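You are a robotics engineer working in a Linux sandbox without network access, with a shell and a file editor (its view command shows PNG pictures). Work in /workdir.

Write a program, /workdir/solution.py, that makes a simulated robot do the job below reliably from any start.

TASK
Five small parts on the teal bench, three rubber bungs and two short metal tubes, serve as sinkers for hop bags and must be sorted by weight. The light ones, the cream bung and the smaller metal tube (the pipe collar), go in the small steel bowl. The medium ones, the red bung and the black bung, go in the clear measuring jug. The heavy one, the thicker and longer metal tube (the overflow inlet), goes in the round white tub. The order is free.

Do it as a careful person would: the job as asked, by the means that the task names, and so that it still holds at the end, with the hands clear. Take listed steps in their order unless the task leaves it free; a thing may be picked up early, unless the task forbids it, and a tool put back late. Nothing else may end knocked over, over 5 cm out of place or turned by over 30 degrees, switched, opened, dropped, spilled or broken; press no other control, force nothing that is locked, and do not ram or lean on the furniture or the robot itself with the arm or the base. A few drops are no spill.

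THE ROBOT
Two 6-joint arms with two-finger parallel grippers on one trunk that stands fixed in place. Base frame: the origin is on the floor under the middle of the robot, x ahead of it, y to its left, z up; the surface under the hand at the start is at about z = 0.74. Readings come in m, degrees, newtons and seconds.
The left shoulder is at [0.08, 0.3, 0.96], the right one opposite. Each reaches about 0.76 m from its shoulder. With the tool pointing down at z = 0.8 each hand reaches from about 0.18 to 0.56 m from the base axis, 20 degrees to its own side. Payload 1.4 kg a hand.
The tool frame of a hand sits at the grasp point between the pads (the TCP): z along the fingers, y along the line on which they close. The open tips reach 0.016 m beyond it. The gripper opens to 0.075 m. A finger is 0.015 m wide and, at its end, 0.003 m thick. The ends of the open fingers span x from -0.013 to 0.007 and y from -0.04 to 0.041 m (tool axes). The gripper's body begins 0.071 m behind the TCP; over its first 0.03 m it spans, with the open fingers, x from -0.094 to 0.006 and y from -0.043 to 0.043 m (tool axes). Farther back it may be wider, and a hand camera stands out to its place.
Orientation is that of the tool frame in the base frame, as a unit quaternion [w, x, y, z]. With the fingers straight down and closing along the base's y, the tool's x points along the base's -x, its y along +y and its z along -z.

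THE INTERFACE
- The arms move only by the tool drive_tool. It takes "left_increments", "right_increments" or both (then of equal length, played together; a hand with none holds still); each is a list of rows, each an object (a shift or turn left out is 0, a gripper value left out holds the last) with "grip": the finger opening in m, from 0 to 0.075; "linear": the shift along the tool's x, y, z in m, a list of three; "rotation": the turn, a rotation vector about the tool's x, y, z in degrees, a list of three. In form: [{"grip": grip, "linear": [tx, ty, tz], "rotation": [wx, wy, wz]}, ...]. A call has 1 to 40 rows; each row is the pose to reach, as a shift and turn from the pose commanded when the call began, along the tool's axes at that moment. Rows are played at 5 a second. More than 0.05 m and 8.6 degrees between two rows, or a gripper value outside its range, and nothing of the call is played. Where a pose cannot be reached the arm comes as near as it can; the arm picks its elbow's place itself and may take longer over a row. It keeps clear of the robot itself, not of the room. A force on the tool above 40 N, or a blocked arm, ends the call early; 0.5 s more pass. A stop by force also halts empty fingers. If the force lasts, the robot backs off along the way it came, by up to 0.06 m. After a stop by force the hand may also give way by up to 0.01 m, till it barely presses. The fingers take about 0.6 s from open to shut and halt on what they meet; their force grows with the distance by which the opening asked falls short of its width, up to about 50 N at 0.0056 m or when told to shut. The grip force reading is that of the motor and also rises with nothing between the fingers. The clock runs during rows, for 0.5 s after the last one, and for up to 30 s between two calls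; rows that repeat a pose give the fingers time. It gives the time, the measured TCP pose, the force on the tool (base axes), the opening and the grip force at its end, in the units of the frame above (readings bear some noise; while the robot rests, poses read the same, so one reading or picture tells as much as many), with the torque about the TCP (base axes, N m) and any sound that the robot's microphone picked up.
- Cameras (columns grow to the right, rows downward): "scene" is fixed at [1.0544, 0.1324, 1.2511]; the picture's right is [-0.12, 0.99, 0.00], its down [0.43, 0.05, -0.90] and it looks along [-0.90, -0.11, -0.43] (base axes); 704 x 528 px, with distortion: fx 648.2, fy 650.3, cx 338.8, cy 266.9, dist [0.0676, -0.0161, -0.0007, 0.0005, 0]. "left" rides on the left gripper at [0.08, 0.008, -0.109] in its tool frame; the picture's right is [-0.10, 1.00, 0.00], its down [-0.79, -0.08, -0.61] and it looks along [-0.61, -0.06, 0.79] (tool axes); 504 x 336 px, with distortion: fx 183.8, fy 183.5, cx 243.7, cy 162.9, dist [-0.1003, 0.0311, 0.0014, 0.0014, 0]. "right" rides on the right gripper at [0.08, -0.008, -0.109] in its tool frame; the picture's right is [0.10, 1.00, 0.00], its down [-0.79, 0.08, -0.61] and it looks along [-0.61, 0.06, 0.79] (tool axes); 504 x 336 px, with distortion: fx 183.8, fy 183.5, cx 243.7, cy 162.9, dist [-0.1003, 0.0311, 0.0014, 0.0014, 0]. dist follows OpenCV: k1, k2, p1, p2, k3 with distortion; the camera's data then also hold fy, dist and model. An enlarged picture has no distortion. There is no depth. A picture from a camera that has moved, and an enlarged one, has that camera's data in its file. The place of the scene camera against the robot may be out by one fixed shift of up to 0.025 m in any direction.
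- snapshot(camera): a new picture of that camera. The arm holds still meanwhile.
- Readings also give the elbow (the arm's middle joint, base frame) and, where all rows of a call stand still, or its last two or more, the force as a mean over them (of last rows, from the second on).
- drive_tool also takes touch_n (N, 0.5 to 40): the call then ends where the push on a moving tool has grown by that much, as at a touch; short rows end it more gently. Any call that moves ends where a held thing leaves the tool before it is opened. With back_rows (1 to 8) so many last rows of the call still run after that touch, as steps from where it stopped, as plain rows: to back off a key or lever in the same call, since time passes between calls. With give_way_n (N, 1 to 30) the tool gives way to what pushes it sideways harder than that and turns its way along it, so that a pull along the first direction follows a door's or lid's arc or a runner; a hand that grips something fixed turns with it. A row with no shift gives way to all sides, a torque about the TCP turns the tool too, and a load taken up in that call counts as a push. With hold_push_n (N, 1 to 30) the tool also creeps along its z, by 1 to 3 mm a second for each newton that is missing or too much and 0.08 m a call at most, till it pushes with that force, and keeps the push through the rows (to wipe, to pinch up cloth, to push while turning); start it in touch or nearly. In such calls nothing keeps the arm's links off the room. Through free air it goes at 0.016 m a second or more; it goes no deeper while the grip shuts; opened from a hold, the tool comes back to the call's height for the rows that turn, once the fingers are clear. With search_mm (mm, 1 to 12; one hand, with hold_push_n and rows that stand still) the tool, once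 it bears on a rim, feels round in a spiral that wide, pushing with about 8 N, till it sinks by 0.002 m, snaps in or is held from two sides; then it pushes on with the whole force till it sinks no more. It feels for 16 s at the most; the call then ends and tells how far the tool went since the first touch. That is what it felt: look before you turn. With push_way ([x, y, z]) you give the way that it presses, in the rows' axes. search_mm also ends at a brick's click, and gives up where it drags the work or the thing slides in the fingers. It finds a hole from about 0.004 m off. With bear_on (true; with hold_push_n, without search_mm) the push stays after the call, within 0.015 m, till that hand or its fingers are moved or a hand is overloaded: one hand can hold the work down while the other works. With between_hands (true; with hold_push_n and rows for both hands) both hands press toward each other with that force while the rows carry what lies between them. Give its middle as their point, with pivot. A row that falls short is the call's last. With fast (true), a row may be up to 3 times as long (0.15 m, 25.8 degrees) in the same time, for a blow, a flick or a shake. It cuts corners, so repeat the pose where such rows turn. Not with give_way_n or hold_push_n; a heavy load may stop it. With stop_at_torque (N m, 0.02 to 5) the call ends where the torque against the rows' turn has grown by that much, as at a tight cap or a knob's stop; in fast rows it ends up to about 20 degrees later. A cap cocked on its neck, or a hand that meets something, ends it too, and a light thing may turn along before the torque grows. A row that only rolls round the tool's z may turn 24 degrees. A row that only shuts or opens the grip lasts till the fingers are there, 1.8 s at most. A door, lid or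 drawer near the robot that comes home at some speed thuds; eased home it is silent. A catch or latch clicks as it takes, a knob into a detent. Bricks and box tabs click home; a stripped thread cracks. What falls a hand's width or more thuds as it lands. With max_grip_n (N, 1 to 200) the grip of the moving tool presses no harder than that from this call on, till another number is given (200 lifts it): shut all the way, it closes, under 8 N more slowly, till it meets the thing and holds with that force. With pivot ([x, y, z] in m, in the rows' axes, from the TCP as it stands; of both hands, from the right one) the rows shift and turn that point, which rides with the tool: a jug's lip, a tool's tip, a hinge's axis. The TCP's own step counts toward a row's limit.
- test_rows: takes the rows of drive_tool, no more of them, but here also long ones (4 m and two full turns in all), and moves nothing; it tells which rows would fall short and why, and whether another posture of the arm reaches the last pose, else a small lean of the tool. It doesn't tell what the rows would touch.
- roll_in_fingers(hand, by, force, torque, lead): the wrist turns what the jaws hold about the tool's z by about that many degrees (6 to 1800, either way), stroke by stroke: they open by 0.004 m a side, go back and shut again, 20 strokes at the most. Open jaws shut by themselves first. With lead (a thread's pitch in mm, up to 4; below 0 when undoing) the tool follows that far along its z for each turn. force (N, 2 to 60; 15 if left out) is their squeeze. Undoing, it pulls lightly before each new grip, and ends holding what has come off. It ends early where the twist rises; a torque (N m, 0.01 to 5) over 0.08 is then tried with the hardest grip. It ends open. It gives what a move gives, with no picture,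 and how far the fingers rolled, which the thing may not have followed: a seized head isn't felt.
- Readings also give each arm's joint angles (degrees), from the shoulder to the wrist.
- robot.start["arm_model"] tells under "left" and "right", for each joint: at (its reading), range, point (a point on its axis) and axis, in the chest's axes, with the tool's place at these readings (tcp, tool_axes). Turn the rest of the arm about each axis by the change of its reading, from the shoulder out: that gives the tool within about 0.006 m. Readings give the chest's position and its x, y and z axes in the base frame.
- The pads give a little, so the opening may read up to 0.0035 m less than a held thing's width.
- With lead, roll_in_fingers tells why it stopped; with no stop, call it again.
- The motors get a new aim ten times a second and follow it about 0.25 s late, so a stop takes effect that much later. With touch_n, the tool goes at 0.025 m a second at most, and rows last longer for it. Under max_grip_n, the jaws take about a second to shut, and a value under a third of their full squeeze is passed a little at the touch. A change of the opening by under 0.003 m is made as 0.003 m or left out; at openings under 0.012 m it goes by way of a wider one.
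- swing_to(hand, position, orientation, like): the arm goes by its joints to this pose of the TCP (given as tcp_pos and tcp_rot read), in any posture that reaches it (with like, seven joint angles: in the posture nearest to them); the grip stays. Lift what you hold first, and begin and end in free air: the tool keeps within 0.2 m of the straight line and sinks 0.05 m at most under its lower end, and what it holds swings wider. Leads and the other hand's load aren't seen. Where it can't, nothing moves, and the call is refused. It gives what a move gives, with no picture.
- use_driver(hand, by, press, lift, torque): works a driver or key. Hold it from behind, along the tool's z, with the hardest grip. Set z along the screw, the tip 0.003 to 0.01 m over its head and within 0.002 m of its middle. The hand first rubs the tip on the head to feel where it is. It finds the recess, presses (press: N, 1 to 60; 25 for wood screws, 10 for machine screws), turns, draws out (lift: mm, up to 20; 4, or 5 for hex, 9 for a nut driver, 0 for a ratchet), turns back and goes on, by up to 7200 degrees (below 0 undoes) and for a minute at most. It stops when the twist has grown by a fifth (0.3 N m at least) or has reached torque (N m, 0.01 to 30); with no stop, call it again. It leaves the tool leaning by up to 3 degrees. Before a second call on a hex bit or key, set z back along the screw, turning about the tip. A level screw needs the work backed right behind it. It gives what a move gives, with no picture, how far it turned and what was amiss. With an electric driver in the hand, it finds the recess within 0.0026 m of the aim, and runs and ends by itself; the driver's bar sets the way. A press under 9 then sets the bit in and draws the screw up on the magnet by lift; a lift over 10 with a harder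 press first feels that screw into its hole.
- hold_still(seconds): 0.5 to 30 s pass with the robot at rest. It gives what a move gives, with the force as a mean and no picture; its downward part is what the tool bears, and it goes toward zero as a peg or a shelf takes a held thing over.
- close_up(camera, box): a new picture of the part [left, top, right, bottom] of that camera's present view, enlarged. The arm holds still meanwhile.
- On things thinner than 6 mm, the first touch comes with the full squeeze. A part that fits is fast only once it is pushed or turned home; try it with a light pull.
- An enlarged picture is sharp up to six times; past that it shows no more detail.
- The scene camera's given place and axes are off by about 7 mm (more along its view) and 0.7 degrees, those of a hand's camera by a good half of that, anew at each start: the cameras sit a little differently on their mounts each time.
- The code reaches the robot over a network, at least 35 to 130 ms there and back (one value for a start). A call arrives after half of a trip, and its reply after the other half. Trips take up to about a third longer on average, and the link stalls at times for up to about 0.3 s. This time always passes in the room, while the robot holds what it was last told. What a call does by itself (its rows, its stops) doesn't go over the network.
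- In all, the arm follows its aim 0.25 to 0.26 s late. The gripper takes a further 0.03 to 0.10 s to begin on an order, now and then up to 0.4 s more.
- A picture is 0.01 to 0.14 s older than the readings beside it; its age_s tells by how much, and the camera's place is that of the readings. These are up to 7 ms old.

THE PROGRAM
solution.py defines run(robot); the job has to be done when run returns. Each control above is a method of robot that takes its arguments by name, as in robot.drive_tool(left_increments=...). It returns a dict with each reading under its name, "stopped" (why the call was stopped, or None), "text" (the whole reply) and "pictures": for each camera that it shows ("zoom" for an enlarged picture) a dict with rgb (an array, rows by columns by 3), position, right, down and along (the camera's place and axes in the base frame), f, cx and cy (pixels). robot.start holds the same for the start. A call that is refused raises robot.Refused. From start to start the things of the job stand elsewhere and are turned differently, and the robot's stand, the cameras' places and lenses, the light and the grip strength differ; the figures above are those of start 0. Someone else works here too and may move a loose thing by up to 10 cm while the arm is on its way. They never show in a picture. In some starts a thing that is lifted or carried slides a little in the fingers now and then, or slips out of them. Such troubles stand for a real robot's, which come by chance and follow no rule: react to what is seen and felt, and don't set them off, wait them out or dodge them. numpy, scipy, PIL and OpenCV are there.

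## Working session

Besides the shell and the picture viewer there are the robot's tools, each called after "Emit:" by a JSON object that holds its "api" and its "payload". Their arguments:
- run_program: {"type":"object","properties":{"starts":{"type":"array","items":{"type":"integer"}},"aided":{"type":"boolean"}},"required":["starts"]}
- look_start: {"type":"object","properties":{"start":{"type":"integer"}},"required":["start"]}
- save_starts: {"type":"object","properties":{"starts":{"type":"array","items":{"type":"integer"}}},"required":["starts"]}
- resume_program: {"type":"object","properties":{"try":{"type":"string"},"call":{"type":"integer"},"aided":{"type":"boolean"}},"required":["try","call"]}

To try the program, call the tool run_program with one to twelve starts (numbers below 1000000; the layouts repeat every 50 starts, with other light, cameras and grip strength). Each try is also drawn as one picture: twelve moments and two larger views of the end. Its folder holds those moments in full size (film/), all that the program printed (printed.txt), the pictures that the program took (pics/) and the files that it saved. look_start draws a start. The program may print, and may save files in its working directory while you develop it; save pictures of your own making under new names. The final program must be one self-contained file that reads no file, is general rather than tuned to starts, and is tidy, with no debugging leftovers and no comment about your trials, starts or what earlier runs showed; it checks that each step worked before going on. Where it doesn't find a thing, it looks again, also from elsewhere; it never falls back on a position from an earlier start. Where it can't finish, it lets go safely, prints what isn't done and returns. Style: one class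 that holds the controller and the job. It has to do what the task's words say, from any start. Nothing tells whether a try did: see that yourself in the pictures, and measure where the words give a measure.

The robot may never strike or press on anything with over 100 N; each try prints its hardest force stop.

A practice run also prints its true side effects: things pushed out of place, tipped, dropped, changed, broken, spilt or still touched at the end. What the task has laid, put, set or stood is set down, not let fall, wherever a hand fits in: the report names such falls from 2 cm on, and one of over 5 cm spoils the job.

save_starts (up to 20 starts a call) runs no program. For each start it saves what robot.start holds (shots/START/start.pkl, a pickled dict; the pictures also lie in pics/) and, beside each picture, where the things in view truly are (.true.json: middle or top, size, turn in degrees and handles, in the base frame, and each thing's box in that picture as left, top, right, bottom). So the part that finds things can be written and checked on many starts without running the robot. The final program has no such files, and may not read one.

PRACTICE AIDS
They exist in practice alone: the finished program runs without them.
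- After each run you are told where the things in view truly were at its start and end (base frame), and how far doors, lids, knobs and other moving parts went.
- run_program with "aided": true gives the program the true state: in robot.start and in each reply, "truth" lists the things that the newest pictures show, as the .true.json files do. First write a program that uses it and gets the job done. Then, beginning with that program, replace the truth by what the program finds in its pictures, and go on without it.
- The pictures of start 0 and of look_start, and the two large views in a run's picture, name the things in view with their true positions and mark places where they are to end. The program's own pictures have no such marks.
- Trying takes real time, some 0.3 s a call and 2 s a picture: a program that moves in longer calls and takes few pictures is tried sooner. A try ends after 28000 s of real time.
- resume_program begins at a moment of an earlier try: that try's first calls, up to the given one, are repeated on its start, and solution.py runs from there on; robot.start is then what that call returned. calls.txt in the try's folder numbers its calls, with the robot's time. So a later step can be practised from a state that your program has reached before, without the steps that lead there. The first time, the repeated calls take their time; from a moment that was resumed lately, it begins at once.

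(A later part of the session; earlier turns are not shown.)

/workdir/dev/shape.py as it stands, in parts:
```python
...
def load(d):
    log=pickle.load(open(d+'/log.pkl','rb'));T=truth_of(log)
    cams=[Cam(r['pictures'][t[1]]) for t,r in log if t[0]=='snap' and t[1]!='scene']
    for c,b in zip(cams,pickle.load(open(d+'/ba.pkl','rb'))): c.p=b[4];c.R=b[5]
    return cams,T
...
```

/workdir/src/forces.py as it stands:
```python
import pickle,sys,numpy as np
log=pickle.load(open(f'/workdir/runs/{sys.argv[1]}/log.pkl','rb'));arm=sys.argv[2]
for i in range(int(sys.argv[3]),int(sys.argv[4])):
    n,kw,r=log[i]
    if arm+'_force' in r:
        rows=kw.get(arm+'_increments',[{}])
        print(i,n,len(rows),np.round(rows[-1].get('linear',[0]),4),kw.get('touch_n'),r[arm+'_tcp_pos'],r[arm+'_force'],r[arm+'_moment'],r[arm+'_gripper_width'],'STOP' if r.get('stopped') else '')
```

View /workdir/runs/011_start4/film.png

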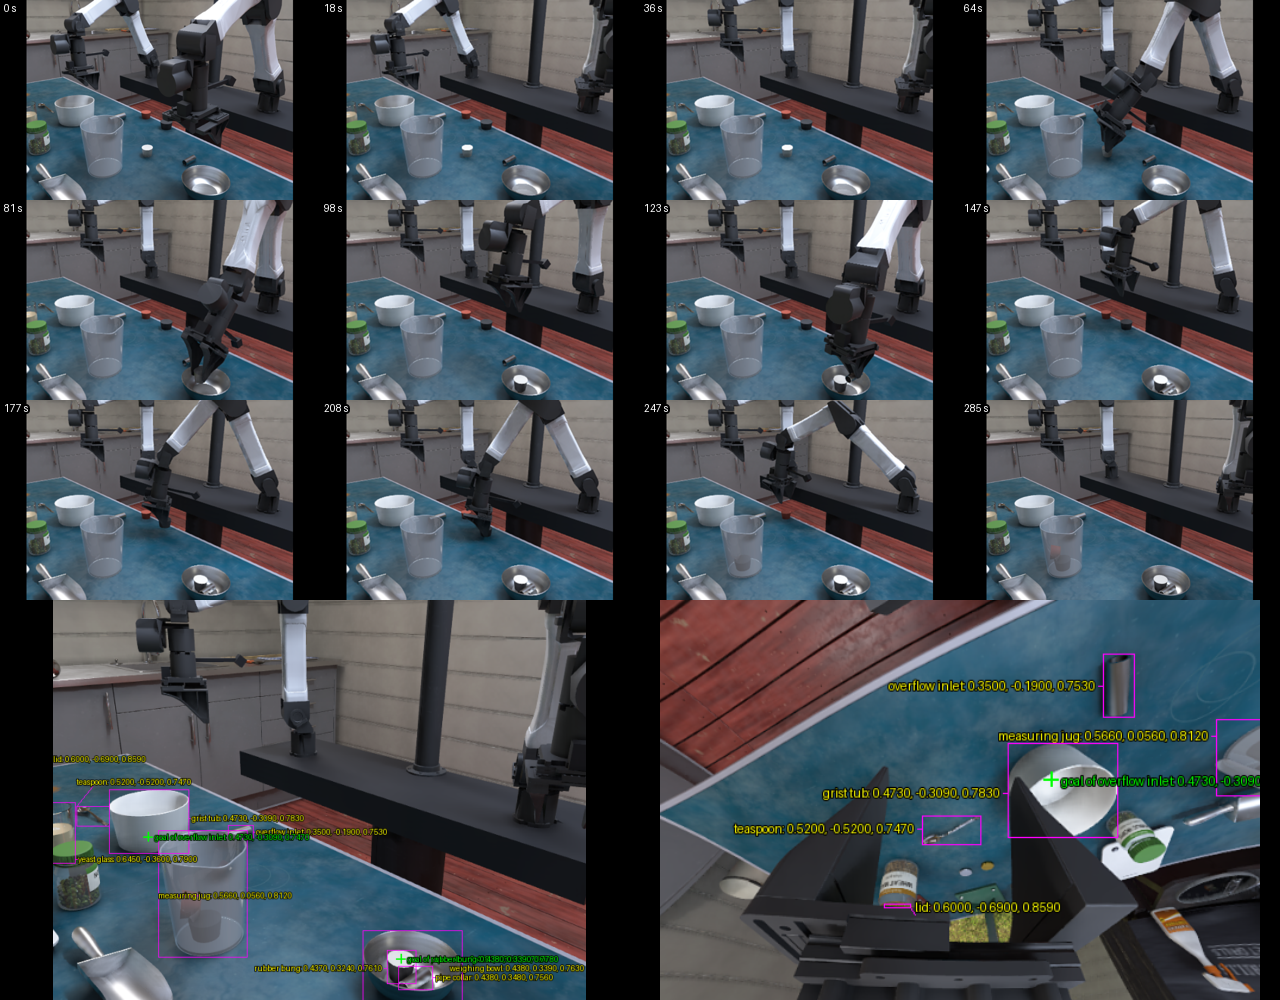

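```bash
cd /workdir/runs; grep -E "search|calibrate" -A0 011_start4/trace.txt | head -14 | cut -c1-200; sed -n '/\[134 /,/\[141 /p' 011_start4/trace.txt | cut -c1-200; echo; sed -n '/\[147 /,/\[167 /p' 011_start1/trace.txt | cut -c1-200 | grep -v "no hand"; echo;  sed -n '/\[ 64 /,/\[ 76 /p;/\[151 /,/\[161 /p;/\[194 /,/\[224 /p' 011_start5/trace.txt | cut -c1-200
```

```text
[ 40 t=  35.8] search white tub views 14 score 0.82 [ 0.476 -0.312  0.   ] upright (0.1s)
[ 40 t=  35.8] search steel bowl views 14 score 0.96 [0.436 0.34  0.   ] upright (0.2s)
[ 40 t=  35.8] search measuring jug views 14 score 0.68 [0.569 0.071 0.   ] upright (0.2s)
[ 40 t=  35.8] search black bung views 14 score 0.59 [ 0.244 -0.002  0.   ] upright (5.6s)
[ 40 t=  35.8] search red bung views 14 score 0.79 [ 0.24  -0.134  0.   ] upright (0.3s)
[ 40 t=  35.8] search cream bung views 14 score 0.98 [0.43  0.101 0.   ] upright (0.3s)
[ 40 t=  35.8] search overflow inlet views 14 score 0.95 [ 0.351 -0.192  0.196] lying (2.6s)
[ 40 t=  35.8] search pipe collar views 14 score 0.95 [0.358 0.22  0.385] lying (2.2s)
[ 40 t=  35.8] calibrate left tips 2 dq [-0.1  0.9 -0.9  4.3  1.4  1.7] mount [-0.2 -1.5  0.8] right tips 2 dq [-0.4  0.8 -0.8  0.9 -1.7 -1.5] mount [-7.5 -1.  13.6]
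--
[ 48 t=  59.1] search overflow inlet views 1 score 0.53 [ 0.736  0.177 -6.537] lying (0.1s)
--
[ 63 t=  75.5] search overflow inlet views 1 score 0.52 [  0.732   0.178 160.474] lying (0.1s)
--
[134 t= 167.1]       in hand black bung [ 0. -3.  1.] w 0.0423 [0.579, 0.062, 0.944] 20
[135 t= 167.1] search overflow inlet views 1 score 0.47 [ 0.576 -0.495 88.916] lying (0.1s)
[135 t= 167.1] look l [  0.576   0.067   0.952 -30.356  30.692] stray 1.1mm 0.30 tied | white*+3,-4 steel.-2,+2 measu*+3,-1 red.+0,-4 overf*+384,+364 (0.5s)
[136 t= 167.1] plan_release [  0.573   0.069   0.863 -30.     30.   ] hover 0.949 open 0.055 cost 85.9 (0.6s)
[137 t= 169.4]    STOPPED: stopped in row 1 (left hand): the force on the tool changed by as much
[138 t= 170.4]    STOPPED: stopped in row 1 (left hand): the force on the tool changed by as much
[138 t= 170.4] descend off [ 1.258 -0.94  84.309 -0.154 -0.083] (0.0s)
[139 t= 170.4] look l [  0.575   0.068   0.947 -30.155  29.907] stray 1.0mm 0.26 tied | white*+4,-5 steel.-2,+2 measu*+3,-1 red.+0,-4 overf*+382,+363 (0.4s)
[140 t= 170.4] plan_release [  0.573   0.069   0.863 -30.     30.   ] hover 0.949 open 0.055 cost 85.9 (0.7s)
[140 t= 170.4] !! sort RuntimeError('something keeps the hand out of the measuring jug')
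[141 t= 170.4] look l [  0.574   0.068   0.947 -30.151  29.901] stray 0.7mm 0.23 tied | white*+5,-8 steel.-2,+2 measu*+3,-1 red.+0,-4 overf*+381,+363 (0.4s)

[147 t= 186.4] look r [ 0.532 -0.359  0.868 -0.076 19.082] stray 0.7mm 0.26 tied | white*-1,-5 steel.+1,+0 measu*+1,-1 black.+0,-2 red.-1,-2 (0.4s)
[147 t= 186.4] choose_arm === black bung [ 0.421 -0.068  0.   ] upright right pitch 15 (0.3s)
[149 t= 189.8] grip 0.075 -> 0.075 0.0N (0.0s)
[152 t= 192.9] look r [ 0.423 -0.068  0.93   0.522 40.39 ] stray 0.5mm 0.27 tied | white*-1,-4 steel*+1,-0 measu*+0,-2 black*+0,-1 red.-1,-2 (0.5s)
[153 t= 192.9] plan_grasp [ 0.422 -0.067  0.762  0.    40.   ] hover 0.820 open 0.074 cost 1.2 (0.2s)
[154 t= 194.9] grip 0.074 -> 0.075 0.1N (0.0s)
[159 t= 204.8]       truth black bung [0.421, -0.066, 0.754] -> [0.497, -0.005, 0.754] 79.0 0
[161 t= 207.4] descend off [-0.491  0.142 -0.449 -0.062 -0.011] (0.1s)
[162 t= 207.4] search steel bowl views 1 score 0.00 [ 0.413 -0.203  0.   ] upright (0.0s)
[162 t= 207.4] search black bung views 1 score 0.42 [ 0.536 -0.245  0.   ] upright (0.3s)
[162 t= 207.4] look r [ 0.422 -0.068  0.762 -0.059 39.97 ] stray 0.7mm 0.16 tied | white.-1,-4 steel*+1,+0 measu*+0,-2 black? red.-1,-2 (0.6s)
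[166 t= 212.3] search black bung views 2 score 0.69 [ 0.497 -0.006  0.   ] upright (0.5s)
[166 t= 212.3] look r [ 0.395 -0.083  0.957 32.463 11.27 ] stray 1.0mm 0.14 tied | white*-1,-4 steel.+1,+0 measu*-0,-2 black*-0,-1 red.-1,-2 (1.1s)
[166 t= 212.3] plan_grasp NONE (0.2s)
[166 t= 212.3] !! sort RuntimeError('the right hand finds no room')
[166 t= 212.3] recover ok (0.0s)
[166 t= 212.3] recover ok (0.0s)
[166 t= 212.3] recover ok (0.0s)
[166 t= 212.3] choose_arm === red bung [ 0.322 -0.139  0.   ] upright right pitch 15 (0.3s)
[167 t= 215.8] grip 0.075 -> 0.075 0.1N (0.0s)

[ 64 t=  77.6] search overflow inlet views 1 score 0.53 [ 0.788  0.124 -7.184] lying (0.1s)
[ 64 t=  77.6] look l [  0.406   0.045   0.799 -29.887  19.922] stray 0.7mm 0.09 tied | white*+0,-4 steel*-0,+1 measu.+1,-1 black*-0,-1 red*-1,-2 overf*+1,-3 pipe*-0,+1 (0.6s)
[ 65 t=  77.6] plan_release [  0.589   0.242   0.773 -15.     20.   ] hover 0.845 open 0.045 cost 76.9 (1.3s)
[ 67 t=  83.3]       in hand cream bung [-1. -3.  1.] w 0.0312 [0.593, 0.237, 0.849] 2
[ 68 t=  83.3] look l [  0.59    0.24    0.857 -14.996  21.592] stray 1.1mm 0.19 tied | white.+0,-4 steel*-0,+1 measu*+1,-1 black.-0,-1 red.-1,-2 overf.+1,-3 pipe.-0,+1 (0.4s)
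[ 69 t=  83.3] plan_release [  0.589   0.243   0.773 -15.     20.   ] hover 0.845 open 0.045 cost 76.9 (1.3s)
[ 70 t=  86.4]    STOPPED: stopped in row 2 (left hand): the force on the tool changed by as much
[ 72 t=  89.9]    STOPPED: stopped in row 2 (left hand): the force on the tool changed by as much
[ 73 t=  90.9]    STOPPED: stopped in row 1 (left hand): the force on the tool changed by as much
[ 73 t=  90.9] descend off [ 1.054 -0.36  37.021 -0.141 -0.368] (0.0s)
[ 74 t=  90.9] look l [  0.59    0.242   0.81  -15.153  19.574] stray 1.1mm 0.21 tied | white.+0,-4 steel*-0,+1 measu*+1,-1 black.-0,-1 red.-1,-2 overf.+1,-3 pipe.-0,+1 (0.5s)
[ 75 t=  90.9] plan_release [  0.589   0.243   0.773 -15.     20.   ] hover 0.845 open 0.045 cost 76.9 (1.5s)
[ 75 t=  90.9] !! sort RuntimeError('something keeps the hand out of the steel bowl')
[ 77 t=  94.3] look l [  0.585   0.243   0.831 -15.097  17.937] stray 1.6mm 0.23 tied | white.+0,-4 steel*-0,+1 measu*+1,-1 black.-0,-1 red.-1,-2 overf.+1,-3 pipe.-0,+1 (0.5s)
[ 78 t=  94.3] plan_rest [  0.409   0.043   0.765 -36.324  20.   ] hover 0.800 open 0.048 cost 152.9 (0.1s)
[ 81 t=  99.7]       in hand cream bung [-0.  1.  1.] w 0.0312 [0.413, 0.046, 0.79] 1
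[ 82 t=  99.7] look l [  0.411   0.046   0.798 -36.599  19.533] stray 0.7mm 0.09 tied | white.+0,-4 steel*-0,+1 measu.+1,-1 black*-0,-1 red*-1,-2 overf*+1,-3 pipe*-0,+1 (0.5s)
[ 83 t=  99.7] plan_rest [  0.409   0.043   0.765 -36.324  20.   ] hover 0.800 open 0.048 cost 152.9 (0.1s)
[ 89 t= 107.4] descend off [ 0.81  -1.139  0.109 -0.153  0.016] (0.1s)
[ 90 t= 107.4] search overflow inlet views 1 score 0.47 [ 0.794  0.124 -7.084] lying (0.1s)
[ 90 t= 107.4] look l [  0.41    0.042   0.765 -36.471  20.013] stray 0.2mm 0.13 tied | white.+0,-4 steel.-0,+1 measu.+1,-1 black.-0,-1 red*-1,-3 overf*+1,-3 pipe*+0,+1 (0.5s)
[ 91 t= 107.4] plan_rest [  0.409   0.043   0.765 -36.324  20.   ] hover 0.800 open 0.048 cost 152.9 (0.1s)
[ 92 t= 109.5]       truth cream bung [0.413, 0.042, 0.758] -> [0.413, 0.042, 0.754] 153.0 0
[ 92 t= 109.5] grip 0.048 -> 0.0482 0.1N (0.0s)
[ 94 t= 110.7] search cream bung views 1 score 0.83 [0.413 0.041 0.   ] upright (0.0s)
[ 94 t= 110.7] look l [  0.409   0.043   0.814 -36.466  19.201] stray 0.5mm 0.11 tied | white.+0,-4 steel*-0,+1 measu.+1,-1 black.-0,-1 red*-1,-3 cream*+0,-1 overf*+1,-4 pipe*+0,+1 (0.6s)
[ 95 t= 112.4] recover ok (2.9s)
[ 95 t= 112.4] choose_arm === cream bung [0.413 0.041 0.   ] upright left pitch 15.0 (0.4s)
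[ 96 t= 114.1] grip 0.075 -> 0.075 0.0N (0.0s)
[ 99 t= 115.8] look l [  0.41    0.043   0.931 -30.007  20.266] stray 0.8mm 0.13 tied | white*+0,-4 steel*-0,+1 measu*+1,-1 black*-0,-1 red*-1,-3 cream*+0,-1 overf*+1,-5 pipe.+0,+1 (0.6s)
[100 t= 115.8] plan_grasp [  0.412   0.042   0.762 -30.     20.   ] hover 0.822 open 0.062 cost 0.2 (0.2s)
[101 t= 118.3] grip 0.062 -> 0.0622 0.0N (0.0s)
[108 t= 131.0] descend off [ 0.72  -0.026 -0.044  0.032 -0.245] (0.0s)
[109 t= 131.0] search overflow inlet views 1 score 0.47 [ 0.792  0.126 -4.392] lying (0.1s)
[109 t= 131.0] look l [  0.413   0.041   0.762 -29.967  19.763] stray 1.1mm 0.15 tied | white.+0,-4 steel*-0,+1 measu.+1,-1 black.-0,-1 red*-1,-3 cream*+0,-1 overf*+1,-9 pipe*+0,+1 (0.5s)
[110 t= 131.0] plan_grasp [  0.412   0.042   0.762 -30.     20.   ] hover 0.822 open 0.062 cost 0.2 (0.2s)
[111 t= 134.1] grip 0.000 -> 0.0312 28.5N (0.0s)
[112 t= 135.3]       in hand cream bung [1. 0. 0.] w 0.0312 [0.406, 0.047, 0.779] 2
[113 t= 135.3] look l [  0.408   0.046   0.788 -29.802  18.415] stray 1.1mm 0.14 tied | white*-0,-5 steel*-0,+1 measu.+1,-1 black*-0,-1 red*-1,-3 overf*+2,-12 pipe*+0,+1 (0.5s)
[114 t= 135.3] plan_release [  0.591   0.242   0.773 -15.     20.   ] hover 0.845 open 0.045 cost 76.8 (1.3s)
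[117 t= 141.1] look l [  0.598   0.242   0.858 -14.947  21.264] stray 0.8mm 0.12 tied | white.-0,-5 steel*-0,+1 measu*+0,-1 black.-0,-1 red.-1,-3 overf.+2,-12 pipe.+0,+1 (0.5s)
[118 t= 141.1] plan_release [  0.591   0.242   0.773 -15.     20.   ] hover 0.845 open 0.045 cost 76.8 (1.3s)
[119 t= 144.3]    STOPPED: stopped in row 2 (left hand): the force on the tool changed by as much
[123 t= 150.9]    STOPPED: stopped in row 2 (left hand): the force on the tool changed by as much
[126 t= 153.9] descend off [ 0.44   1.427 -0.737  0.084 -0.054] (0.1s)
[127 t= 153.9] look l [  0.591   0.244   0.773 -14.922  19.928] stray 0.9mm 0.23 tied | white.-0,-5 steel*-0,+1 measu*+0,-1 black.-0,-1 red.-1,-3 overf.+2,-12 pipe.+0,+1 (0.4s)
[128 t= 153.9] plan_release [  0.591   0.242   0.773 -15.     20.   ] hover 0.845 open 0.045 cost 76.9 (1.5s)
[129 t= 157.0] grip 0.000 -> 0.0312 28.6N (0.0s)
[130 t= 158.4]       truth cream bung [0.591, 0.243, 0.765] -> [0.591, 0.243, 0.761] 169.0 0
[130 t= 158.4] grip 0.045 -> 0.0452 0.0N (0.0s)
[132 t= 159.7] look l [  0.593   0.242   0.833 -15.062  20.165] stray 0.9mm 0.14 tied | white.-0,-5 steel*-0,+1 measu*+0,-2 black.-0,-1 red.-1,-3 overf.+2,-12 pipe.+0,+1 (0.5s)
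[132 t= 159.7] choose_arm === pipe collar [ 0.41   0.171 -0.482] lying left pitch 15.0 (0.0s)
[134 t= 162.7] grip 0.075 -> 0.075 0.1N (0.0s)
[137 t= 165.2] look l [ 0.404  0.173  0.933 -0.427 10.119] stray 0.5mm 0.16 tied | white*-0,-5 steel*-0,+1 measu*+1,-2 black*-0,-1 red.-1,-3 overf*+2,-11 pipe*+0,+1 (0.7s)
[138 t= 165.2] plan_grasp [ 0.405  0.171  0.76  -0.407 10.   ] hover 0.811 open 0.043 cost 0.4 (0.0s)
[139 t= 168.2] grip 0.043 -> 0.045 0.1N (0.0s)
[146 t= 180.7] descend off [-1.939  0.479  0.064  0.122 -0.436] (0.1s)
[147 t= 180.7] look l [ 0.403  0.172  0.76  -0.282  9.572] stray 0.9mm 0.21 tied | white.-0,-5 steel.-0,+1 measu*+0,-2 black.-0,-1 red.-1,-3 overf.+2,-11 pipe*+0,+1 (0.5s)
[148 t= 180.7] plan_grasp [ 0.405  0.171  0.76  -0.298 10.   ] hover 0.811 open 0.043 cost 0.4 (0.0s)
[149 t= 183.7] grip 0.000 -> 0.0168 30.5N (0.0s)
[150 t= 185.0]       in hand pipe collar [1. 1. 1.] w 0.0168 [0.406, 0.173, 0.779] 91
[151 t= 185.0] look l [ 0.401  0.172  0.791 -0.392  8.549] stray 0.7mm 0.18 tied | white.-0,-5 steel.-0,+1 measu*+0,-1 black*-0,-1 red.-1,-3 overf.+2,-11 (0.6s)
[151 t= 185.0] look l [ 0.401  0.172  0.791 -0.392  8.549] stray 0.7mm 0.18 tied | white.-0,-5 steel.-0,+1 measu*+0,-1 black*-0,-1 red.-1,-3 overf.+2,-11 (0.6s)
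[152 t= 185.0] plan_release [  0.568   0.208   0.782 -30.     10.   ] hover 0.842 open 0.026 cost 77.9 (1.5s)
[152 t= 185.0] plan_release [  0.568   0.208   0.782 -30.     10.   ] hover 0.842 open 0.026 cost 77.9 (1.5s)
[154 t= 190.1]       in hand pipe collar [ 5. -3.  4.] w 0.0168 [0.57, 0.202, 0.836] 90
[154 t= 190.1]       in hand pipe collar [ 5. -3.  4.] w 0.0168 [0.57, 0.202, 0.836] 90
[155 t= 190.1] look l [  0.569   0.205   0.851 -29.878  11.043] stray 2.5mm 0.46 tied | white*-1,-5 steel*-0,+1 measu*+0,-1 black*+0,-2 red.-1,-3 overf.+2,-11 (0.5s)
[155 t= 190.1] look l [  0.569   0.205   0.851 -29.878  11.043] stray 2.5mm 0.46 tied | white*-1,-5 steel*-0,+1 measu*+0,-1 black*+0,-2 red.-1,-3 overf.+2,-11 (0.5s)
[156 t= 190.1]       truth pipe collar [0.571, 0.202, 0.837] -> [0.573, 0.201, 0.839] -119.0 89
[156 t= 190.1]       truth pipe collar [0.571, 0.202, 0.837] -> [0.573, 0.201, 0.839] -119.0 89
[156 t= 190.1] plan_release [  0.568   0.208   0.782 -30.     10.   ] hover 0.842 open 0.026 cost 77.9 (1.5s)
[156 t= 190.1] plan_release [  0.568   0.208   0.782 -30.     10.   ] hover 0.842 open 0.026 cost 77.9 (1.5s)
[157 t= 193.4]       in hand pipe collar [ 1. -2.  1.] w 0.0168 [0.572, 0.202, 0.835] 89
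[157 t= 193.4]       in hand pipe collar [ 1. -2.  1.] w 0.0168 [0.572, 0.202, 0.835] 89
[157 t= 193.4]    STOPPED: stopped in row 1 (left hand): the force on the tool changed by as much
[157 t= 193.4]    STOPPED: stopped in row 1 (left hand): the force on the tool changed by as much
[158 t= 194.5]    STOPPED: stopped in row 1 (left hand): the force on the tool changed by as much
[158 t= 194.5]    STOPPED: stopped in row 1 (left hand): the force on the tool changed by as much
[158 t= 194.5] descend off [ 1.142 -2.117 62.099 -0.131  0.76 ] (0.0s)
[158 t= 194.5] descend off [ 1.142 -2.117 62.099 -0.131  0.76 ] (0.0s)
[159 t= 194.5] look l [  0.569   0.205   0.845 -30.127  10.747] stray 1.2mm 0.13 tied | white*-1,-6 steel*-0,+1 measu*+1,-2 black*+0,-2 red.-1,-3 overf.+2,-11 (0.5s)
[159 t= 194.5] look l [  0.569   0.205   0.845 -30.127  10.747] stray 1.2mm 0.13 tied | white*-1,-6 steel*-0,+1 measu*+1,-2 black*+0,-2 red.-1,-3 overf.+2,-11 (0.5s)
[160 t= 194.5] plan_release [  0.568   0.208   0.782 -30.     10.   ] hover 0.842 open 0.026 cost 77.9 (1.5s)
[160 t= 194.5] plan_release [  0.568   0.208   0.782 -30.     10.   ] hover 0.842 open 0.026 cost 77.9 (1.5s)
[160 t= 194.5] !! sort RuntimeError('something keeps the hand out of the steel bowl')
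[160 t= 194.5] !! sort RuntimeError('something keeps the hand out of the steel bowl')
[161 t= 194.5] look l [  0.569   0.205   0.845 -30.123  10.735] stray 1.1mm 0.13 tied | white*-2,-6 steel*-0,+1 measu*+1,-2 black.+0,-2 red.-1,-3 overf.+2,-11 (0.5s)
[161 t= 194.5] look l [  0.569   0.205   0.845 -30.123  10.735] stray 1.1mm 0.13 tied | white*-2,-6 steel*-0,+1 measu*+1,-2 black.+0,-2 red.-1,-3 overf.+2,-11 (0.5s)
[162 t= 194.5] plan_rest [  0.41    0.171   0.762 -20.271  10.   ] hover 0.797 open 0.029 cost 152.4 (0.1s)
[164 t= 200.1]       in hand pipe collar [0. 1. 1.] w 0.0168 [0.417, 0.17, 0.785] 91
[165 t= 200.1] look l [  0.411   0.171   0.796 -20.67    9.064] stray 1.0mm 0.22 tied | white*-2,-5 steel*-0,+1 measu.+1,-2 black*+0,-2 red.-1,-3 overf*+2,-11 (0.5s)
[166 t= 200.1] plan_rest [  0.41    0.171   0.762 -20.271  10.   ] hover 0.797 open 0.029 cost 152.4 (0.1s)
[170 t= 205.8] descend off [-0.396  0.329 -1.245  0.071 -0.135] (0.0s)
[171 t= 205.8] look l [  0.41    0.171   0.761 -20.192   9.865] stray 0.5mm 0.23 tied | white*-2,-5 steel*-0,+1 measu.+1,-2 black*+0,-2 red.-1,-3 overf*+2,-11 (0.5s)
[172 t= 205.8] plan_rest [  0.41    0.171   0.762 -20.271  10.   ] hover 0.797 open 0.029 cost 152.4 (0.1s)
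[173 t= 207.8] grip 0.029 -> 0.0298 0.2N (0.0s)
[175 t= 209.1] search pipe collar views 1 score 0.83 [  0.415   0.169 159.96 ] lying (0.1s)
[175 t= 209.1] look l [  0.407   0.171   0.805 -20.275   9.22 ] stray 0.7mm 0.23 tied | white*-2,-4 steel*-0,+1 measu.+1,-2 black*+1,-3 red.-1,-3 overf*+2,-10 pipe*-1,-1 (0.7s)
[176 t= 210.8] recover ok (2.8s)
[176 t= 210.8] choose_arm === pipe collar [  0.415   0.169 159.96 ] lying left pitch 15.0 (0.1s)
< truncated lines 149-150 >
...4] stray 0.7mm 0.11 tied | white*-1,-7 steel*-0,+1 measu.+1,-2 black*+1,-3 red*-1,-3 overf*+2,-7 pipe*-1,-0 (0.7s)
[181 t= 214.0] plan_grasp [  0.41    0.171   0.76  -20.088  10.   ] hover 0.811 open 0.043 cost 0.2 (0.0s)
[182 t= 217.0] grip 0.043 -> 0.045 0.0N (0.0s)
[189 t= 229.5] descend off [-0.896 -0.171 -1.08  -0.096 -0.02 ] (0.0s)
[190 t= 229.5] look l [  0.409   0.171   0.759 -20.175   9.98 ] stray 0.9mm 0.16 tied | white*-1,-7 steel*-0,+1 measu.+1,-2 black*+1,-4 red.-1,-3 overf*+3,-11 pipe*-1,-0 (0.5s)
[191 t= 229.5] plan_grasp [  0.41    0.171   0.76  -20.188  10.   ] hover 0.811 open 0.043 cost 0.2 (0.0s)
[192 t= 232.5] grip 0.000 -> 0.017 30.3N (0.0s)
[193 t= 233.8]       in hand pipe collar [1. 1. 1.] w 0.017 [0.41, 0.172, 0.78] 91
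[194 t= 233.8] look l [  0.403   0.174   0.79  -20.026   8.52 ] stray 0.6mm 0.14 tied | white*-0,-8 steel*-0,+1 measu.+1,-2 black*+1,-4 red.-1,-3 overf*+4,-10 (0.6s)
[194 t= 233.8] look l [  0.403   0.174   0.79  -20.026   8.52 ] stray 0.6mm 0.14 tied | white*-0,-8 steel*-0,+1 measu.+1,-2 black*+1,-4 red.-1,-3 overf*+4,-10 (0.6s)
[195 t= 233.8] plan_release [ 0.567  0.208  0.781  0.    10.   ] hover 0.840 open 0.027 cost 77.8 (1.4s)
[195 t= 233.8] plan_release [ 0.567  0.208  0.781  0.    10.   ] hover 0.840 open 0.027 cost 77.8 (1.4s)
[197 t= 238.5]       in hand pipe collar [10. -1.  8.] w 0.017 [0.569, 0.205, 0.831] 91
[197 t= 238.5]       in hand pipe collar [10. -1.  8.] w 0.017 [0.569, 0.205, 0.831] 91
[198 t= 238.5] search steel bowl views 1 score 0.57 [0.596 0.23  0.   ] upright (0.0s)
[198 t= 238.5] search steel bowl views 1 score 0.57 [0.596 0.23  0.   ] upright (0.0s)
[198 t= 238.5] search measuring jug views 1 score 0.15 [0.721 0.556 0.   ] upright (0.0s)
[198 t= 238.5] search measuring jug views 1 score 0.15 [0.721 0.556 0.   ] upright (0.0s)
[198 t= 238.5] look l [ 0.57   0.206  0.848 -0.281 10.792] stray 0.0mm 0.00 FREE | white.-0,-8 steel*+9,+2 measu? black.+1,-4 red.-1,-3 overf.+4,-10 (0.5s)
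[198 t= 238.5] look l [ 0.57   0.206  0.848 -0.281 10.792] stray 0.0mm 0.00 FREE | white.-0,-8 steel*+9,+2 measu? black.+1,-4 red.-1,-3 overf.+4,-10 (0.5s)
[199 t= 238.5]       truth pipe collar [0.569, 0.205, 0.831] -> [0.579, 0.204, 0.843] -90.0 89
[199 t= 238.5]       truth pipe collar [0.569, 0.205, 0.831] -> [0.579, 0.204, 0.843] -90.0 89
[199 t= 238.5] plan_release [ 0.583  0.205  0.78  15.    15.   ] hover 0.841 open 0.027 cost 79.6 (1.3s)
[199 t= 238.5] plan_release [ 0.583  0.205  0.78  15.    15.   ] hover 0.841 open 0.027 cost 79.6 (1.3s)
[201 t= 241.9]       in hand pipe collar [2. 0. 2.] w 0.017 [0.588, 0.207, 0.822] 87
[201 t= 241.9]       in hand pipe collar [2. 0. 2.] w 0.017 [0.588, 0.207, 0.822] 87
[202 t= 241.9] search measuring jug views 2 score 0.04 [0.717 0.552 0.   ] upright (0.0s)
[202 t= 241.9] search measuring jug views 2 score 0.04 [0.717 0.552 0.   ] upright (0.0s)
[202 t= 241.9] look l [ 0.582  0.205  0.832 14.969 13.681] stray 1.0mm 0.28 tied | white.-0,-8 steel.+9,+2 measu? black.+1,-4 red.-1,-3 overf.+4,-10 (0.5s)
[202 t= 241.9] look l [ 0.582  0.205  0.832 14.969 13.681] stray 1.0mm 0.28 tied | white.-0,-8 steel.+9,+2 measu? black.+1,-4 red.-1,-3 overf.+4,-10 (0.5s)
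[203 t= 241.9] plan_release [ 0.583  0.205  0.78  15.    15.   ] hover 0.841 open 0.027 cost 78.1 (1.3s)
[203 t= 241.9] plan_release [ 0.583  0.205  0.78  15.    15.   ] hover 0.841 open 0.027 cost 78.1 (1.3s)
[207 t= 249.3]    STOPPED: stopped in row 2 (left hand): the force on the tool changed by as much
[207 t= 249.3]    STOPPED: stopped in row 2 (left hand): the force on the tool changed by as much
[208 t= 250.6]    STOPPED: stopped in row 2 (left hand): the force on the tool changed by as much
[208 t= 250.6]    STOPPED: stopped in row 2 (left hand): the force on the tool changed by as much
[208 t= 250.6] descend off [-0.259  1.404  3.104  0.078  0.25 ] (0.0s)
[208 t= 250.6] descend off [-0.259  1.404  3.104  0.078  0.25 ] (0.0s)
[209 t= 250.6] search measuring jug views 3 score 0.08 [0.715 0.55  0.   ] upright (0.0s)
[209 t= 250.6] search measuring jug views 3 score 0.08 [0.715 0.55  0.   ] upright (0.0s)
[209 t= 250.6] look l [ 0.582  0.206  0.783 15.073 15.241] stray 0.4mm 0.21 tied | white.-0,-8 steel.+9,+2 measu? black.+1,-4 red.-1,-3 overf.+4,-10 (0.4s)
[209 t= 250.6] look l [ 0.582  0.206  0.783 15.073 15.241] stray 0.4mm 0.21 tied | white.-0,-8 steel.+9,+2 measu? black.+1,-4 red.-1,-3 overf.+4,-10 (0.4s)
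[210 t= 250.6] plan_release [ 0.583  0.205  0.78  15.    15.   ] hover 0.841 open 0.027 cost 78.1 (1.4s)
[210 t= 250.6] plan_release [ 0.583  0.205  0.78  15.    15.   ] hover 0.841 open 0.027 cost 78.1 (1.4s)
[211 t= 253.6] grip 0.000 -> 0.017 30.8N (0.0s)
[211 t= 253.6] grip 0.000 -> 0.017 30.8N (0.0s)
[212 t= 255.0]       truth pipe collar [0.59, 0.207, 0.774] -> [0.59, 0.208, 0.756] -76.0 90
[212 t= 255.0]       truth pipe collar [0.59, 0.207, 0.774] -> [0.59, 0.208, 0.756] -76.0 90
[212 t= 255.0] grip 0.027 -> 0.027 0.2N (0.0s)
[212 t= 255.0] grip 0.027 -> 0.027 0.2N (0.0s)
[214 t= 256.2] search steel bowl views 1 score 0.80 [0.586 0.228 0.   ] upright (0.0s)
[214 t= 256.2] search steel bowl views 1 score 0.80 [0.586 0.228 0.   ] upright (0.0s)
[214 t= 256.2] search measuring jug views 4 score 0.06 [0.684 0.548 0.   ] upright (0.0s)
[214 t= 256.2] search measuring jug views 4 score 0.06 [0.684 0.548 0.   ] upright (0.0s)
[214 t= 256.2] look l [ 0.578  0.206  0.828 14.99  14.272] stray 0.8mm 0.18 tied | white.-0,-8 steel*-1,-0 measu? black.+1,-4 red.-1,-3 overf.+4,-10 (0.5s)
[214 t= 256.2] look l [ 0.578  0.206  0.828 14.99  14.272] stray 0.8mm 0.18 tied | white.-0,-8 steel*-1,-0 measu? black.+1,-4 red.-1,-3 overf.+4,-10 (0.5s)
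[218 t= 260.5] search measuring jug views 5 score 0.33 [ 0.581 -0.09   0.   ] upright (0.1s)
[218 t= 260.5] search measuring jug views 5 score 0.33 [ 0.581 -0.09   0.   ] upright (0.1s)
[218 t= 260.5] look l [ 0.366  0.3    0.956  0.129 -0.046] stray 0.9mm 0.20 tied | white*+0,-9 steel*-1,-0 measu? black*+1,-4 red.-1,-3 overf.+4,-10 (0.7s)
[218 t= 260.5] look l [ 0.366  0.3    0.956  0.129 -0.046] stray 0.9mm 0.20 tied | white*+0,-9 steel*-1,-0 measu? black*+1,-4 red.-1,-3 overf.+4,-10 (0.7s)
[221 t= 263.3] search measuring jug views 6 score 0.37 [ 0.58 -0.09  0.  ] upright (0.1s)
[221 t= 263.3] search measuring jug views 6 score 0.37 [ 0.58 -0.09  0.  ] upright (0.1s)
[221 t= 263.3] look l [ 0.493  0.302  0.969 14.292 26.871] stray 1.5mm 0.11 tied | white.+0,-9 steel*-1,+0 measu? black.+1,-4 red.-1,-3 overf.+4,-10 (0.6s)
[221 t= 263.3] look l [ 0.493  0.302  0.969 14.292 26.871] stray 1.5mm 0.11 tied | white.+0,-9 steel*-1,+0 measu? black.+1,-4 red.-1,-3 overf.+4,-10 (0.6s)
[224 t= 266.6] search measuring jug views 6 score 0.59 [ 0.57  -0.081  0.   ] upright (0.1s)
[224 t= 266.6] search measuring jug views 6 score 0.59 [ 0.57  -0.081  0.   ] upright (0.1s)
[224 t= 266.6] look l [  0.47    0.1     0.974 -29.036  30.349] stray 0.9mm 0.16 tied | white*+1,-10 steel*-1,-0 measu*+1,-2 black*+1,-4 red*-1,-3 overf*+2,-6 (0.7s)
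[224 t= 266.6] choose_arm === overflow inlet [ 0.402 -0.246 -2.376] lying right pitch 15 (0.0s)
[227 t= 272.0] grip 0.075 -> 0.075 0.0N (0.0s)
[230 t= 274.5] search overflow inlet views 1 score 0.79 [ 0.4   -0.241 -0.68 ] lying (0.1s)
[230 t= 274.5] look r [ 0.396 -0.245  0.927 -1.885 29.471] stray 0.6mm 0.10 tied | white*-1,-5 steel*-1,+0 measu*+1,-1 black*-0,-1 red.-1,-3 overf*+0,-1 (0.6s)
[231 t= 274.5] plan_grasp [ 0.393 -0.241  0.759 -0.68  30.   ] hover 0.819 open 0.052 cost 0.6 (0.0s)
[232 t= 277.2] grip 0.052 -> 0.052 0.1N (0.0s)
[240 t= 290.3] descend off [ 0.973  0.845 -1.105 -0.12  -0.133] (0.1s)
[241 t= 290.3] search overflow inlet views 1 score 0.28 [ 0.646 -0.456 88.257] lying (0.1s)
[241 t= 290.3] look r [ 0.393 -0.24   0.759 -0.786 29.889] stray 0.4mm 0.12 tied | white.-1,-5 steel*-1,+0 measu.+1,-1 black*-0,-1 red*-1,-2 overf*-1,-1 (0.5s)
[242 t= 290.3] plan_grasp [ 0.392 -0.241  0.759 -0.601 30.   ] hover 0.819 open 0.052 cost 0.7 (0.0s)
[243 t= 293.2] grip 0.000 -> 0.026 30.1N (0.0s)
[244 t= 294.6]       in hand overflow inlet [-0.  3.  1.] w 0.026 [0.395, -0.241, 0.785] 91
[245 t= 294.6] look r [ 0.391 -0.243  0.793 -1.048 29.255] stray 0.6mm 0.15 tied | white.-1,-5 steel*-1,+0 measu*+1,-1 black*-0,-1 red*-1,-2 (0.4s)
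[246 t= 294.6] plan_release [ 0.541 -0.289  0.767  0.    30.   ] hover 0.882 open 0.036 cost 76.0 (0.4s)
[249 t= 298.7] look r [ 0.544 -0.287  0.89  -0.386 30.796] stray 0.6mm 0.11 tied | white*-1,-4 steel.-1,+0 measu*+1,-1 black.-0,-1 red.-1,-2 (0.3s)
[250 t= 298.7] plan_release [ 0.541 -0.288  0.767  0.    30.   ] hover 0.882 open 0.036 cost 76.1 (0.5s)
[255 t= 308.6] descend off [ 0.253 -1.112 -0.007 -0.2    0.06 ] (0.0s)
[256 t= 308.6] look r [ 0.542 -0.289  0.767 -0.195 30.072] stray 0.5mm 0.09 tied | white*-0,-4 steel.-1,+0 measu*+1,-1 black.-0,-1 red.-1,-2 (0.3s)
[257 t= 308.6] plan_release [ 0.542 -0.288  0.767  0.    30.   ] hover 0.882 open 0.036 cost 76.1 (0.5s)
[258 t= 310.6] grip 0.000 -> 0.026 30.1N (0.0s)
[259 t= 312.0]       truth overflow inlet [0.546, -0.287, 0.76] -> [0.546, -0.287, 0.757] -90.0 90
[259 t= 312.0] grip 0.036 -> 0.036 0.0N (0.0s)
[261 t= 313.6] look r [ 0.54  -0.291  0.865 -0.307 29.097] stray 0.7mm 0.17 tied | white*-1,-3 steel.-1,+0 measu*+1,-0 black.-0,-1 red.-1,-2 (0.4s)
[261 t= 313.6] choose_arm === black bung [ 0.434 -0.123  0.   ] upright right pitch 15 (0.3s)
[263 t= 317.0] grip 0.075 -> 0.075 0.1N (0.0s)
[266 t= 319.3] look r [ 0.434 -0.122  0.933  0.409 39.884] stray 0.7mm 0.18 tied | white*+0,-3 steel*-1,+0 measu*+1,-1 black*-0,-1 red.-1,-2 (0.5s)
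[267 t= 319.3] plan_grasp [ 0.435 -0.122  0.762 30.    40.   ] hover 0.907 open 0.074 cost 2.9 (0.2s)
[270 t= 322.0] look r [ 0.436 -0.122  0.908 29.241 40.46 ] stray 1.1mm 0.22 tied | white*+1,-3 steel*+0,+1 measu*+1,-1 black*-0,-1 red.-1,-2 (0.5s)
[271 t= 322.0] plan_grasp [ 0.434 -0.122  0.762 30.    40.   ] hover 0.907 open 0.074 cost 2.9 (0.2s)
[272 t= 323.9] grip 0.074 -> 0.075 0.0N (0.0s)
[278 t= 334.5] descend off [-0.86  -0.926  0.888 -0.184 -0.009] (0.1s)
[279 t= 334.5] look r [ 0.434 -0.123  0.763 29.813 40.002] stray 0.9mm 0.07 tied | white.+1,-3 steel.+0,+1 measu.+1,-1 black*-0,-1 red*-1,-1 (0.3s)
[280 t= 334.5] plan_grasp [ 0.434 -0.122  0.762 30.    40.   ] hover 0.907 open 0.074 cost 2.9 (0.2s)
[281 t= 337.7] grip 0.000 -> 0.0426 27.2N (0.0s)
[282 t= 340.2]       in hand black bung [1. 1. 1.] w 0.0426 [0.431, -0.125, 0.903] 2
[283 t= 340.2] look r [ 0.432 -0.125  0.913 29.766 38.042] stray 0.9mm 0.14 tied | white.+1,-3 steel*+0,+1 measu*+1,-1 red.-1,-1 (0.5s)
[284 t= 340.2] plan_release [ 0.575 -0.077  0.863 30.    30.   ] hover 0.948 open 0.057 cost 85.6 (0.6s)
[287 t= 344.1]       truth black bung [0.569, -0.074, 0.947] -> [0.57, -0.074, 0.949] 48.0 9
[287 t= 344.1] look r [ 0.571 -0.075  0.958 29.53  31.041] stray 1.6mm 0.50 tied | white.+1,-3 steel*+0,+1 measu*+1,-1 red.-1,-1 (0.4s)
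[288 t= 344.1]       truth black bung [0.57, -0.074, 0.949] -> [0.571, -0.074, 0.951] 48.0 9
[288 t= 344.1] plan_release [ 0.575 -0.077  0.863 30.    30.   ] hover 0.948 open 0.057 cost 85.6 (0.6s)
[290 t= 347.8]    STOPPED: stopped in row 2 (right hand): the force on the tool changed by as muc
[291 t= 348.8]    STOPPED: stopped in row 1 (right hand): the force on the tool changed by as muc
[292 t= 350.0]    STOPPED: stopped in row 1 (right hand): the force on the tool changed by as muc
[293 t= 350.9]    STOPPED: stopped in row 1 (right hand): the force on the tool changed by as muc
[294 t= 351.9]    STOPPED: stopped in row 1 (right hand): the force on the tool changed by as muc
[295 t= 352.8]    STOPPED: stopped in row 1 (right hand): the force on the tool changed by as muc
[297 t= 355.9] descend off [ 1.034 -0.271  1.471  0.164  0.145] (0.1s)
[298 t= 355.9] look r [ 0.576 -0.077  0.864 30.155 30.127] stray 1.1mm 0.29 tied | white.+1,-3 steel*+1,+2 measu*+1,-1 red.-1,-1 (0.4s)
[299 t= 355.9] plan_release [ 0.575 -0.077  0.863 30.    30.   ] hover 0.948 open 0.057 cost 85.6 (0.5s)
[300 t= 358.1] grip 0.000 -> 0.0426 27.3N (0.0s)
[301 t= 359.4]       truth black bung [0.574, -0.076, 0.853] -> [0.574, -0.077, 0.758] 46.0 0
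[301 t= 359.4] grip 0.057 -> 0.0566 0.1N (0.0s)
[303 t= 360.9] look r [ 0.579 -0.075  0.955 30.079 32.982] stray 0.5mm 0.13 tied | white.+1,-3 steel*+1,+1 measu*+0,-1 red.-1,-1 (0.4s)
[303 t= 360.9] choose_arm === red bung [ 0.317 -0.157  0.   ] upright right pitch 15 (0.4s)
[304 t= 363.1] grip 0.075 -> 0.0746 0.0N (0.0s)
[307 t= 365.8] look r [ 0.314 -0.159  0.93  29.998 19.071] stray 0.8mm 0.10 tied | white*+1,-3 steel.+1,+1 measu*+1,-1 red*-1,-1 (0.5s)
[308 t= 365.8] plan_grasp [ 0.316 -0.158  0.762 30.    20.   ] hover 0.822 open 0.068 cost 0.2 (0.2s)
[309 t= 367.9] grip 0.068 -> 0.0676 0.0N (0.0s)
[316 t= 379.9] descend off [ 1.517  0.133  1.462  0.    -0.147] (0.1s)
[317 t= 379.9] look r [ 0.317 -0.157  0.764 30.004 19.858] stray 0.9mm 0.16 tied | white*+1,-3 steel.+1,+1 measu.+1,-1 red*-1,-1 (0.4s)
[318 t= 379.9] plan_grasp [ 0.316 -0.158  0.762 30.    20.   ] hover 0.822 open 0.068 cost 0.2 (0.2s)
[319 t= 382.9] grip 0.000 -> 0.037 26.8N (0.0s)
[320 t= 384.3]       in hand red bung [-1. -1.  1.] w 0.037 [0.315, -0.158, 0.788] 1
[321 t= 384.3] look r [ 0.313 -0.159  0.797 30.116 19.074] stray 0.6mm 0.11 tied | white*+1,-2 steel.+1,+1 measu.+1,-1 (0.4s)
[322 t= 384.3] plan_release [ 0.571 -0.079  0.863 30.    30.   ] hover 0.946 open 0.051 cost 85.7 (0.7s)
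[324 t= 389.6]       in hand red bung [0. 2. 2.] w 0.037 [0.573, -0.078, 0.947] 10
[325 t= 389.6] look r [ 0.57  -0.081  0.957 29.576 30.798] stray 0.6mm 0.15 tied | white.+1,-2 steel*+1,+1 measu*+1,-1 (0.4s)
[326 t= 389.6] plan_release [ 0.571 -0.079  0.863 30.    30.   ] hover 0.946 open 0.051 cost 85.7 (0.7s)
[327 t= 393.1]    STOPPED: stopped in row 3 (right hand): the force on the tool changed by as muc
[328 t= 395.0]    STOPPED: stopped in row 3 (right hand): the force on the tool changed by as muc
[329 t= 396.2]    STOPPED: stopped in row 1 (right hand): the force on the tool changed by as muc
[330 t= 397.4]    STOPPED: stopped in row 1 (right hand): the force on the tool changed by as muc
[331 t= 398.4]    STOPPED: stopped in row 1 (right hand): the force on the tool changed by as muc
[332 t= 399.4]    STOPPED: stopped in row 2 (right hand): the force on the tool changed by as muc
[340 t= 407.3] descend off [-0.288 -0.25  -0.568 -0.003 -0.052] (0.1s)
[341 t= 407.3] look r [ 0.571 -0.079  0.862 29.998 29.946] stray 0.8mm 0.12 tied | white.+1,-2 steel*+1,+1 measu*+1,-1 (0.4s)
[342 t= 407.3] plan_release [ 0.571 -0.079  0.863 30.    30.   ] hover 0.946 open 0.051 cost 85.8 (0.6s)
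[343 t= 409.6] grip 0.000 -> 0.037 26.8N (0.0s)
[344 t= 411.0]       truth red bung [0.574, -0.077, 0.853] -> [0.598, -0.065, 0.79] 110.0 92
[344 t= 411.0] grip 0.051 -> 0.051 0.0N (0.0s)
[346 t= 412.4] look r [ 0.575 -0.078  0.946 30.22  31.587] stray 0.2mm 0.09 tied | white.+1,-2 steel*+1,+1 measu*+1,-2 (0.4s)
[348 t= 416.7] cpu 69.868190567
```

```bash
cd /workdir/src; export OMP_NUM_THREADS=1 OPENBLAS_NUM_THREADS=1; python forces.py 011_start5 left 153 159; python forces.py 011_start5 left 196 209; cat > fz.py <<'E'
import pickle,sys,numpy as np,glob
R=[]
for d in sys.argv[1:]:
    log=pickle.load(open(f'{d}/log.pkl','rb'))
    for i,(n,kw,r) in enumerate(log):
        if n=='drive_tool' and 'touch_n' in kw:
            a='left' if 'left_increments' in kw else 'right'
            R.append((d[-8:],i,*r[a+'_force'],r[a+'_joint angles'][3],r[a+'_tcp_pos'][2],bool(r['stopped'])))
F=np.array([r[2:] for r in R],float)
print(len(F),'fz pct',np.percentile(F[:,2],[0,1,10,50,90,99,100]))
for lo,hi in ((30,50),(50,60),(60,70),(70,80),(80,100),(100,180)):
    m=(F[:,3]>=lo)&(F[:,3]<hi)
    if m.any(): print(lo,hi,m.sum(),'stops',F[m,5].sum(),'fxy max',np.hypot(F[m,0],F[m,1]).max().round(1),'fz',F[m,2].min(),F[m,2].mean().round(1),F[m,2].max())
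print([r for r in R if r[4]>4.5])
E
python fz.py ../runs/011_start*; python - <<'E'
import pickle,numpy as np
log=pickle.load(open('/workdir/runs/011_start5/log.pkl','rb'))
for i in range(196,203):
    n,kw,r=log[i]; print(i,n,r.get('left_joint angles'),r.get('clock'),[ (p['position'],p.get('age_s')) for p in r.get('pictures',{}).values()])
print(np.round([x['linear']+x['rotation'] for x in log[197][1]['left_increments']],3))
E
```

```text
154 drive_tool 11 [-0.1748  0.0361 -0.0208] None [0.571, 0.2035, 0.8546] [-13.2, 1.3, -1.2] [0.0, -0.07, 0.09] 0.0168 
157 drive_tool 3 [0.01   0.0011 0.0286] 12 [0.5704, 0.204, 0.8503] [-9.2, 1.6, -2.4] [-0.01, -0.03, 0.02] 0.0168 STOP
158 drive_tool 3 [0.009  0.001  0.0288] 12 [0.5704, 0.2035, 0.8483] [-2.7, 0.7, -0.9] [0.03, -0.07, -0.02] 0.0168 STOP
197 drive_tool 10 [-0.1513  0.0894 -0.0241] None [0.5718, 0.2041, 0.8522] [-6.3, 0.9, -1.7] [0.0, -0.02, -0.09] 0.017 
201 drive_tool 4 [-0.0109 -0.0011  0.0092] None [0.5841, 0.2035, 0.8367] [5.8, -0.5, -0.5] [0.0, 0.04, -0.07] 0.017 
204 drive_tool 3 [0.0077 0.0007 0.0287] 12 [0.585, 0.2047, 0.8081] [2.6, -0.3, -0.7] [-0.01, 0.04, -0.01] 0.017 
205 drive_tool 2 [ 0.0052 -0.0009  0.0144] 12 [0.5848, 0.2037, 0.7947] [7.7, -0.3, -0.8] [0.01, 0.02, -0.04] 0.017 
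206 drive_tool 2 [ 0.0033 -0.0002  0.0093] 12 [0.5882, 0.2026, 0.7927] [2.5, -1.1, 1.3] [0.01, 0.04, 0.01] 0.017 
207 drive_tool 2 [0.0056 0.0017 0.0064] 12 [0.587, 0.2032, 0.7897] [2.4, -0.1, -1.1] [0.04, -0.01, 0.04] 0.017 STOP
208 drive_tool 2 [0.0037 0.0007 0.0039] 12 [0.5844, 0.2044, 0.788] [0.5, -0.3, 0.4] [0.02, 0.02, 0.02] 0.017 STOP
450 fz pct [-3.3   -2.951 -1.     1.2    2.3    3.1    3.7  ]
30 50 16 stops 13.0 fxy max 9.3 fz -3.3 -1.3 1.2
50 60 27 stops 20.0 fxy max 7.7 fz -3.0 -0.7 2.0
60 70 63 stops 11.0 fxy max 12.3 fz -2.6 -0.2 2.2
70 80 26 stops 1.0 fxy max 5.5 fz -1.3 0.6 2.1
80 100 69 stops 0.0 fxy max 5.6 fz -2.2 1.1 3.6
100 180 249 stops 0.0 fxy max 5.9 fz -2.6 1.5 3.7
[]
196 test_rows None None []
197 drive_tool [9.6, 62.4, 0.0, 38.3, 65.7, 89.7, 10.3] 238.5 []
198 snapshot None None [(array([0.4676, 0.216 , 0.9395]), 0.033)]
199 test_rows None None []
200 test_rows None None []
201 drive_tool [9.8, 63.1, 0.0, 40.5, 61.1, 94.4, 25.1] 241.9 []
202 snapshot None None [(array([0.4783, 0.1864, 0.9203]), 0.044)]
[[-1.9000e-02  9.0000e-03  3.0000e-03 -2.9900e-01 -2.3800e-01 -2.5540e+00]
 [-3.8000e-02  1.9000e-02  7.0000e-03 -7.8600e-01 -4.7900e-01 -5.1340e+00]
 [-5.5000e-02  2.7000e-02  2.0000e-03 -1.1830e+00 -6.7400e-01 -7.2080e+00]
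 [-6.9000e-02  3.3000e-02 -1.4000e-02 -1.4580e+00 -8.0800e-01 -8.6270e+00]
 [-8.3000e-02  3.9000e-02 -3.0000e-02 -1.7380e+00 -9.4300e-01 -1.0063e+01]
 [-1.0000e-01  4.9000e-02 -3.3000e-02 -2.1660e+00 -1.1490e+00 -1.2237e+01]
 [-1.1800e-01  6.2000e-02 -3.0000e-02 -2.6630e+00 -1.3860e+00 -1.4727e+01]
 [-1.3500e-01  7.5000e-02 -2.7000e-02 -3.1630e+00 -1.6210e+00 -1.7192e+01]
 [-1.5100e-01  8.9000e-02 -2.4000e-02 -3.6640e+00 -1.8560e+00 -1.9631e+01]
 [-1.5100e-01  8.9000e-02 -2.4000e-02 -3.6640e+00 -1.8560e+00 -1.9631e+01]]
```

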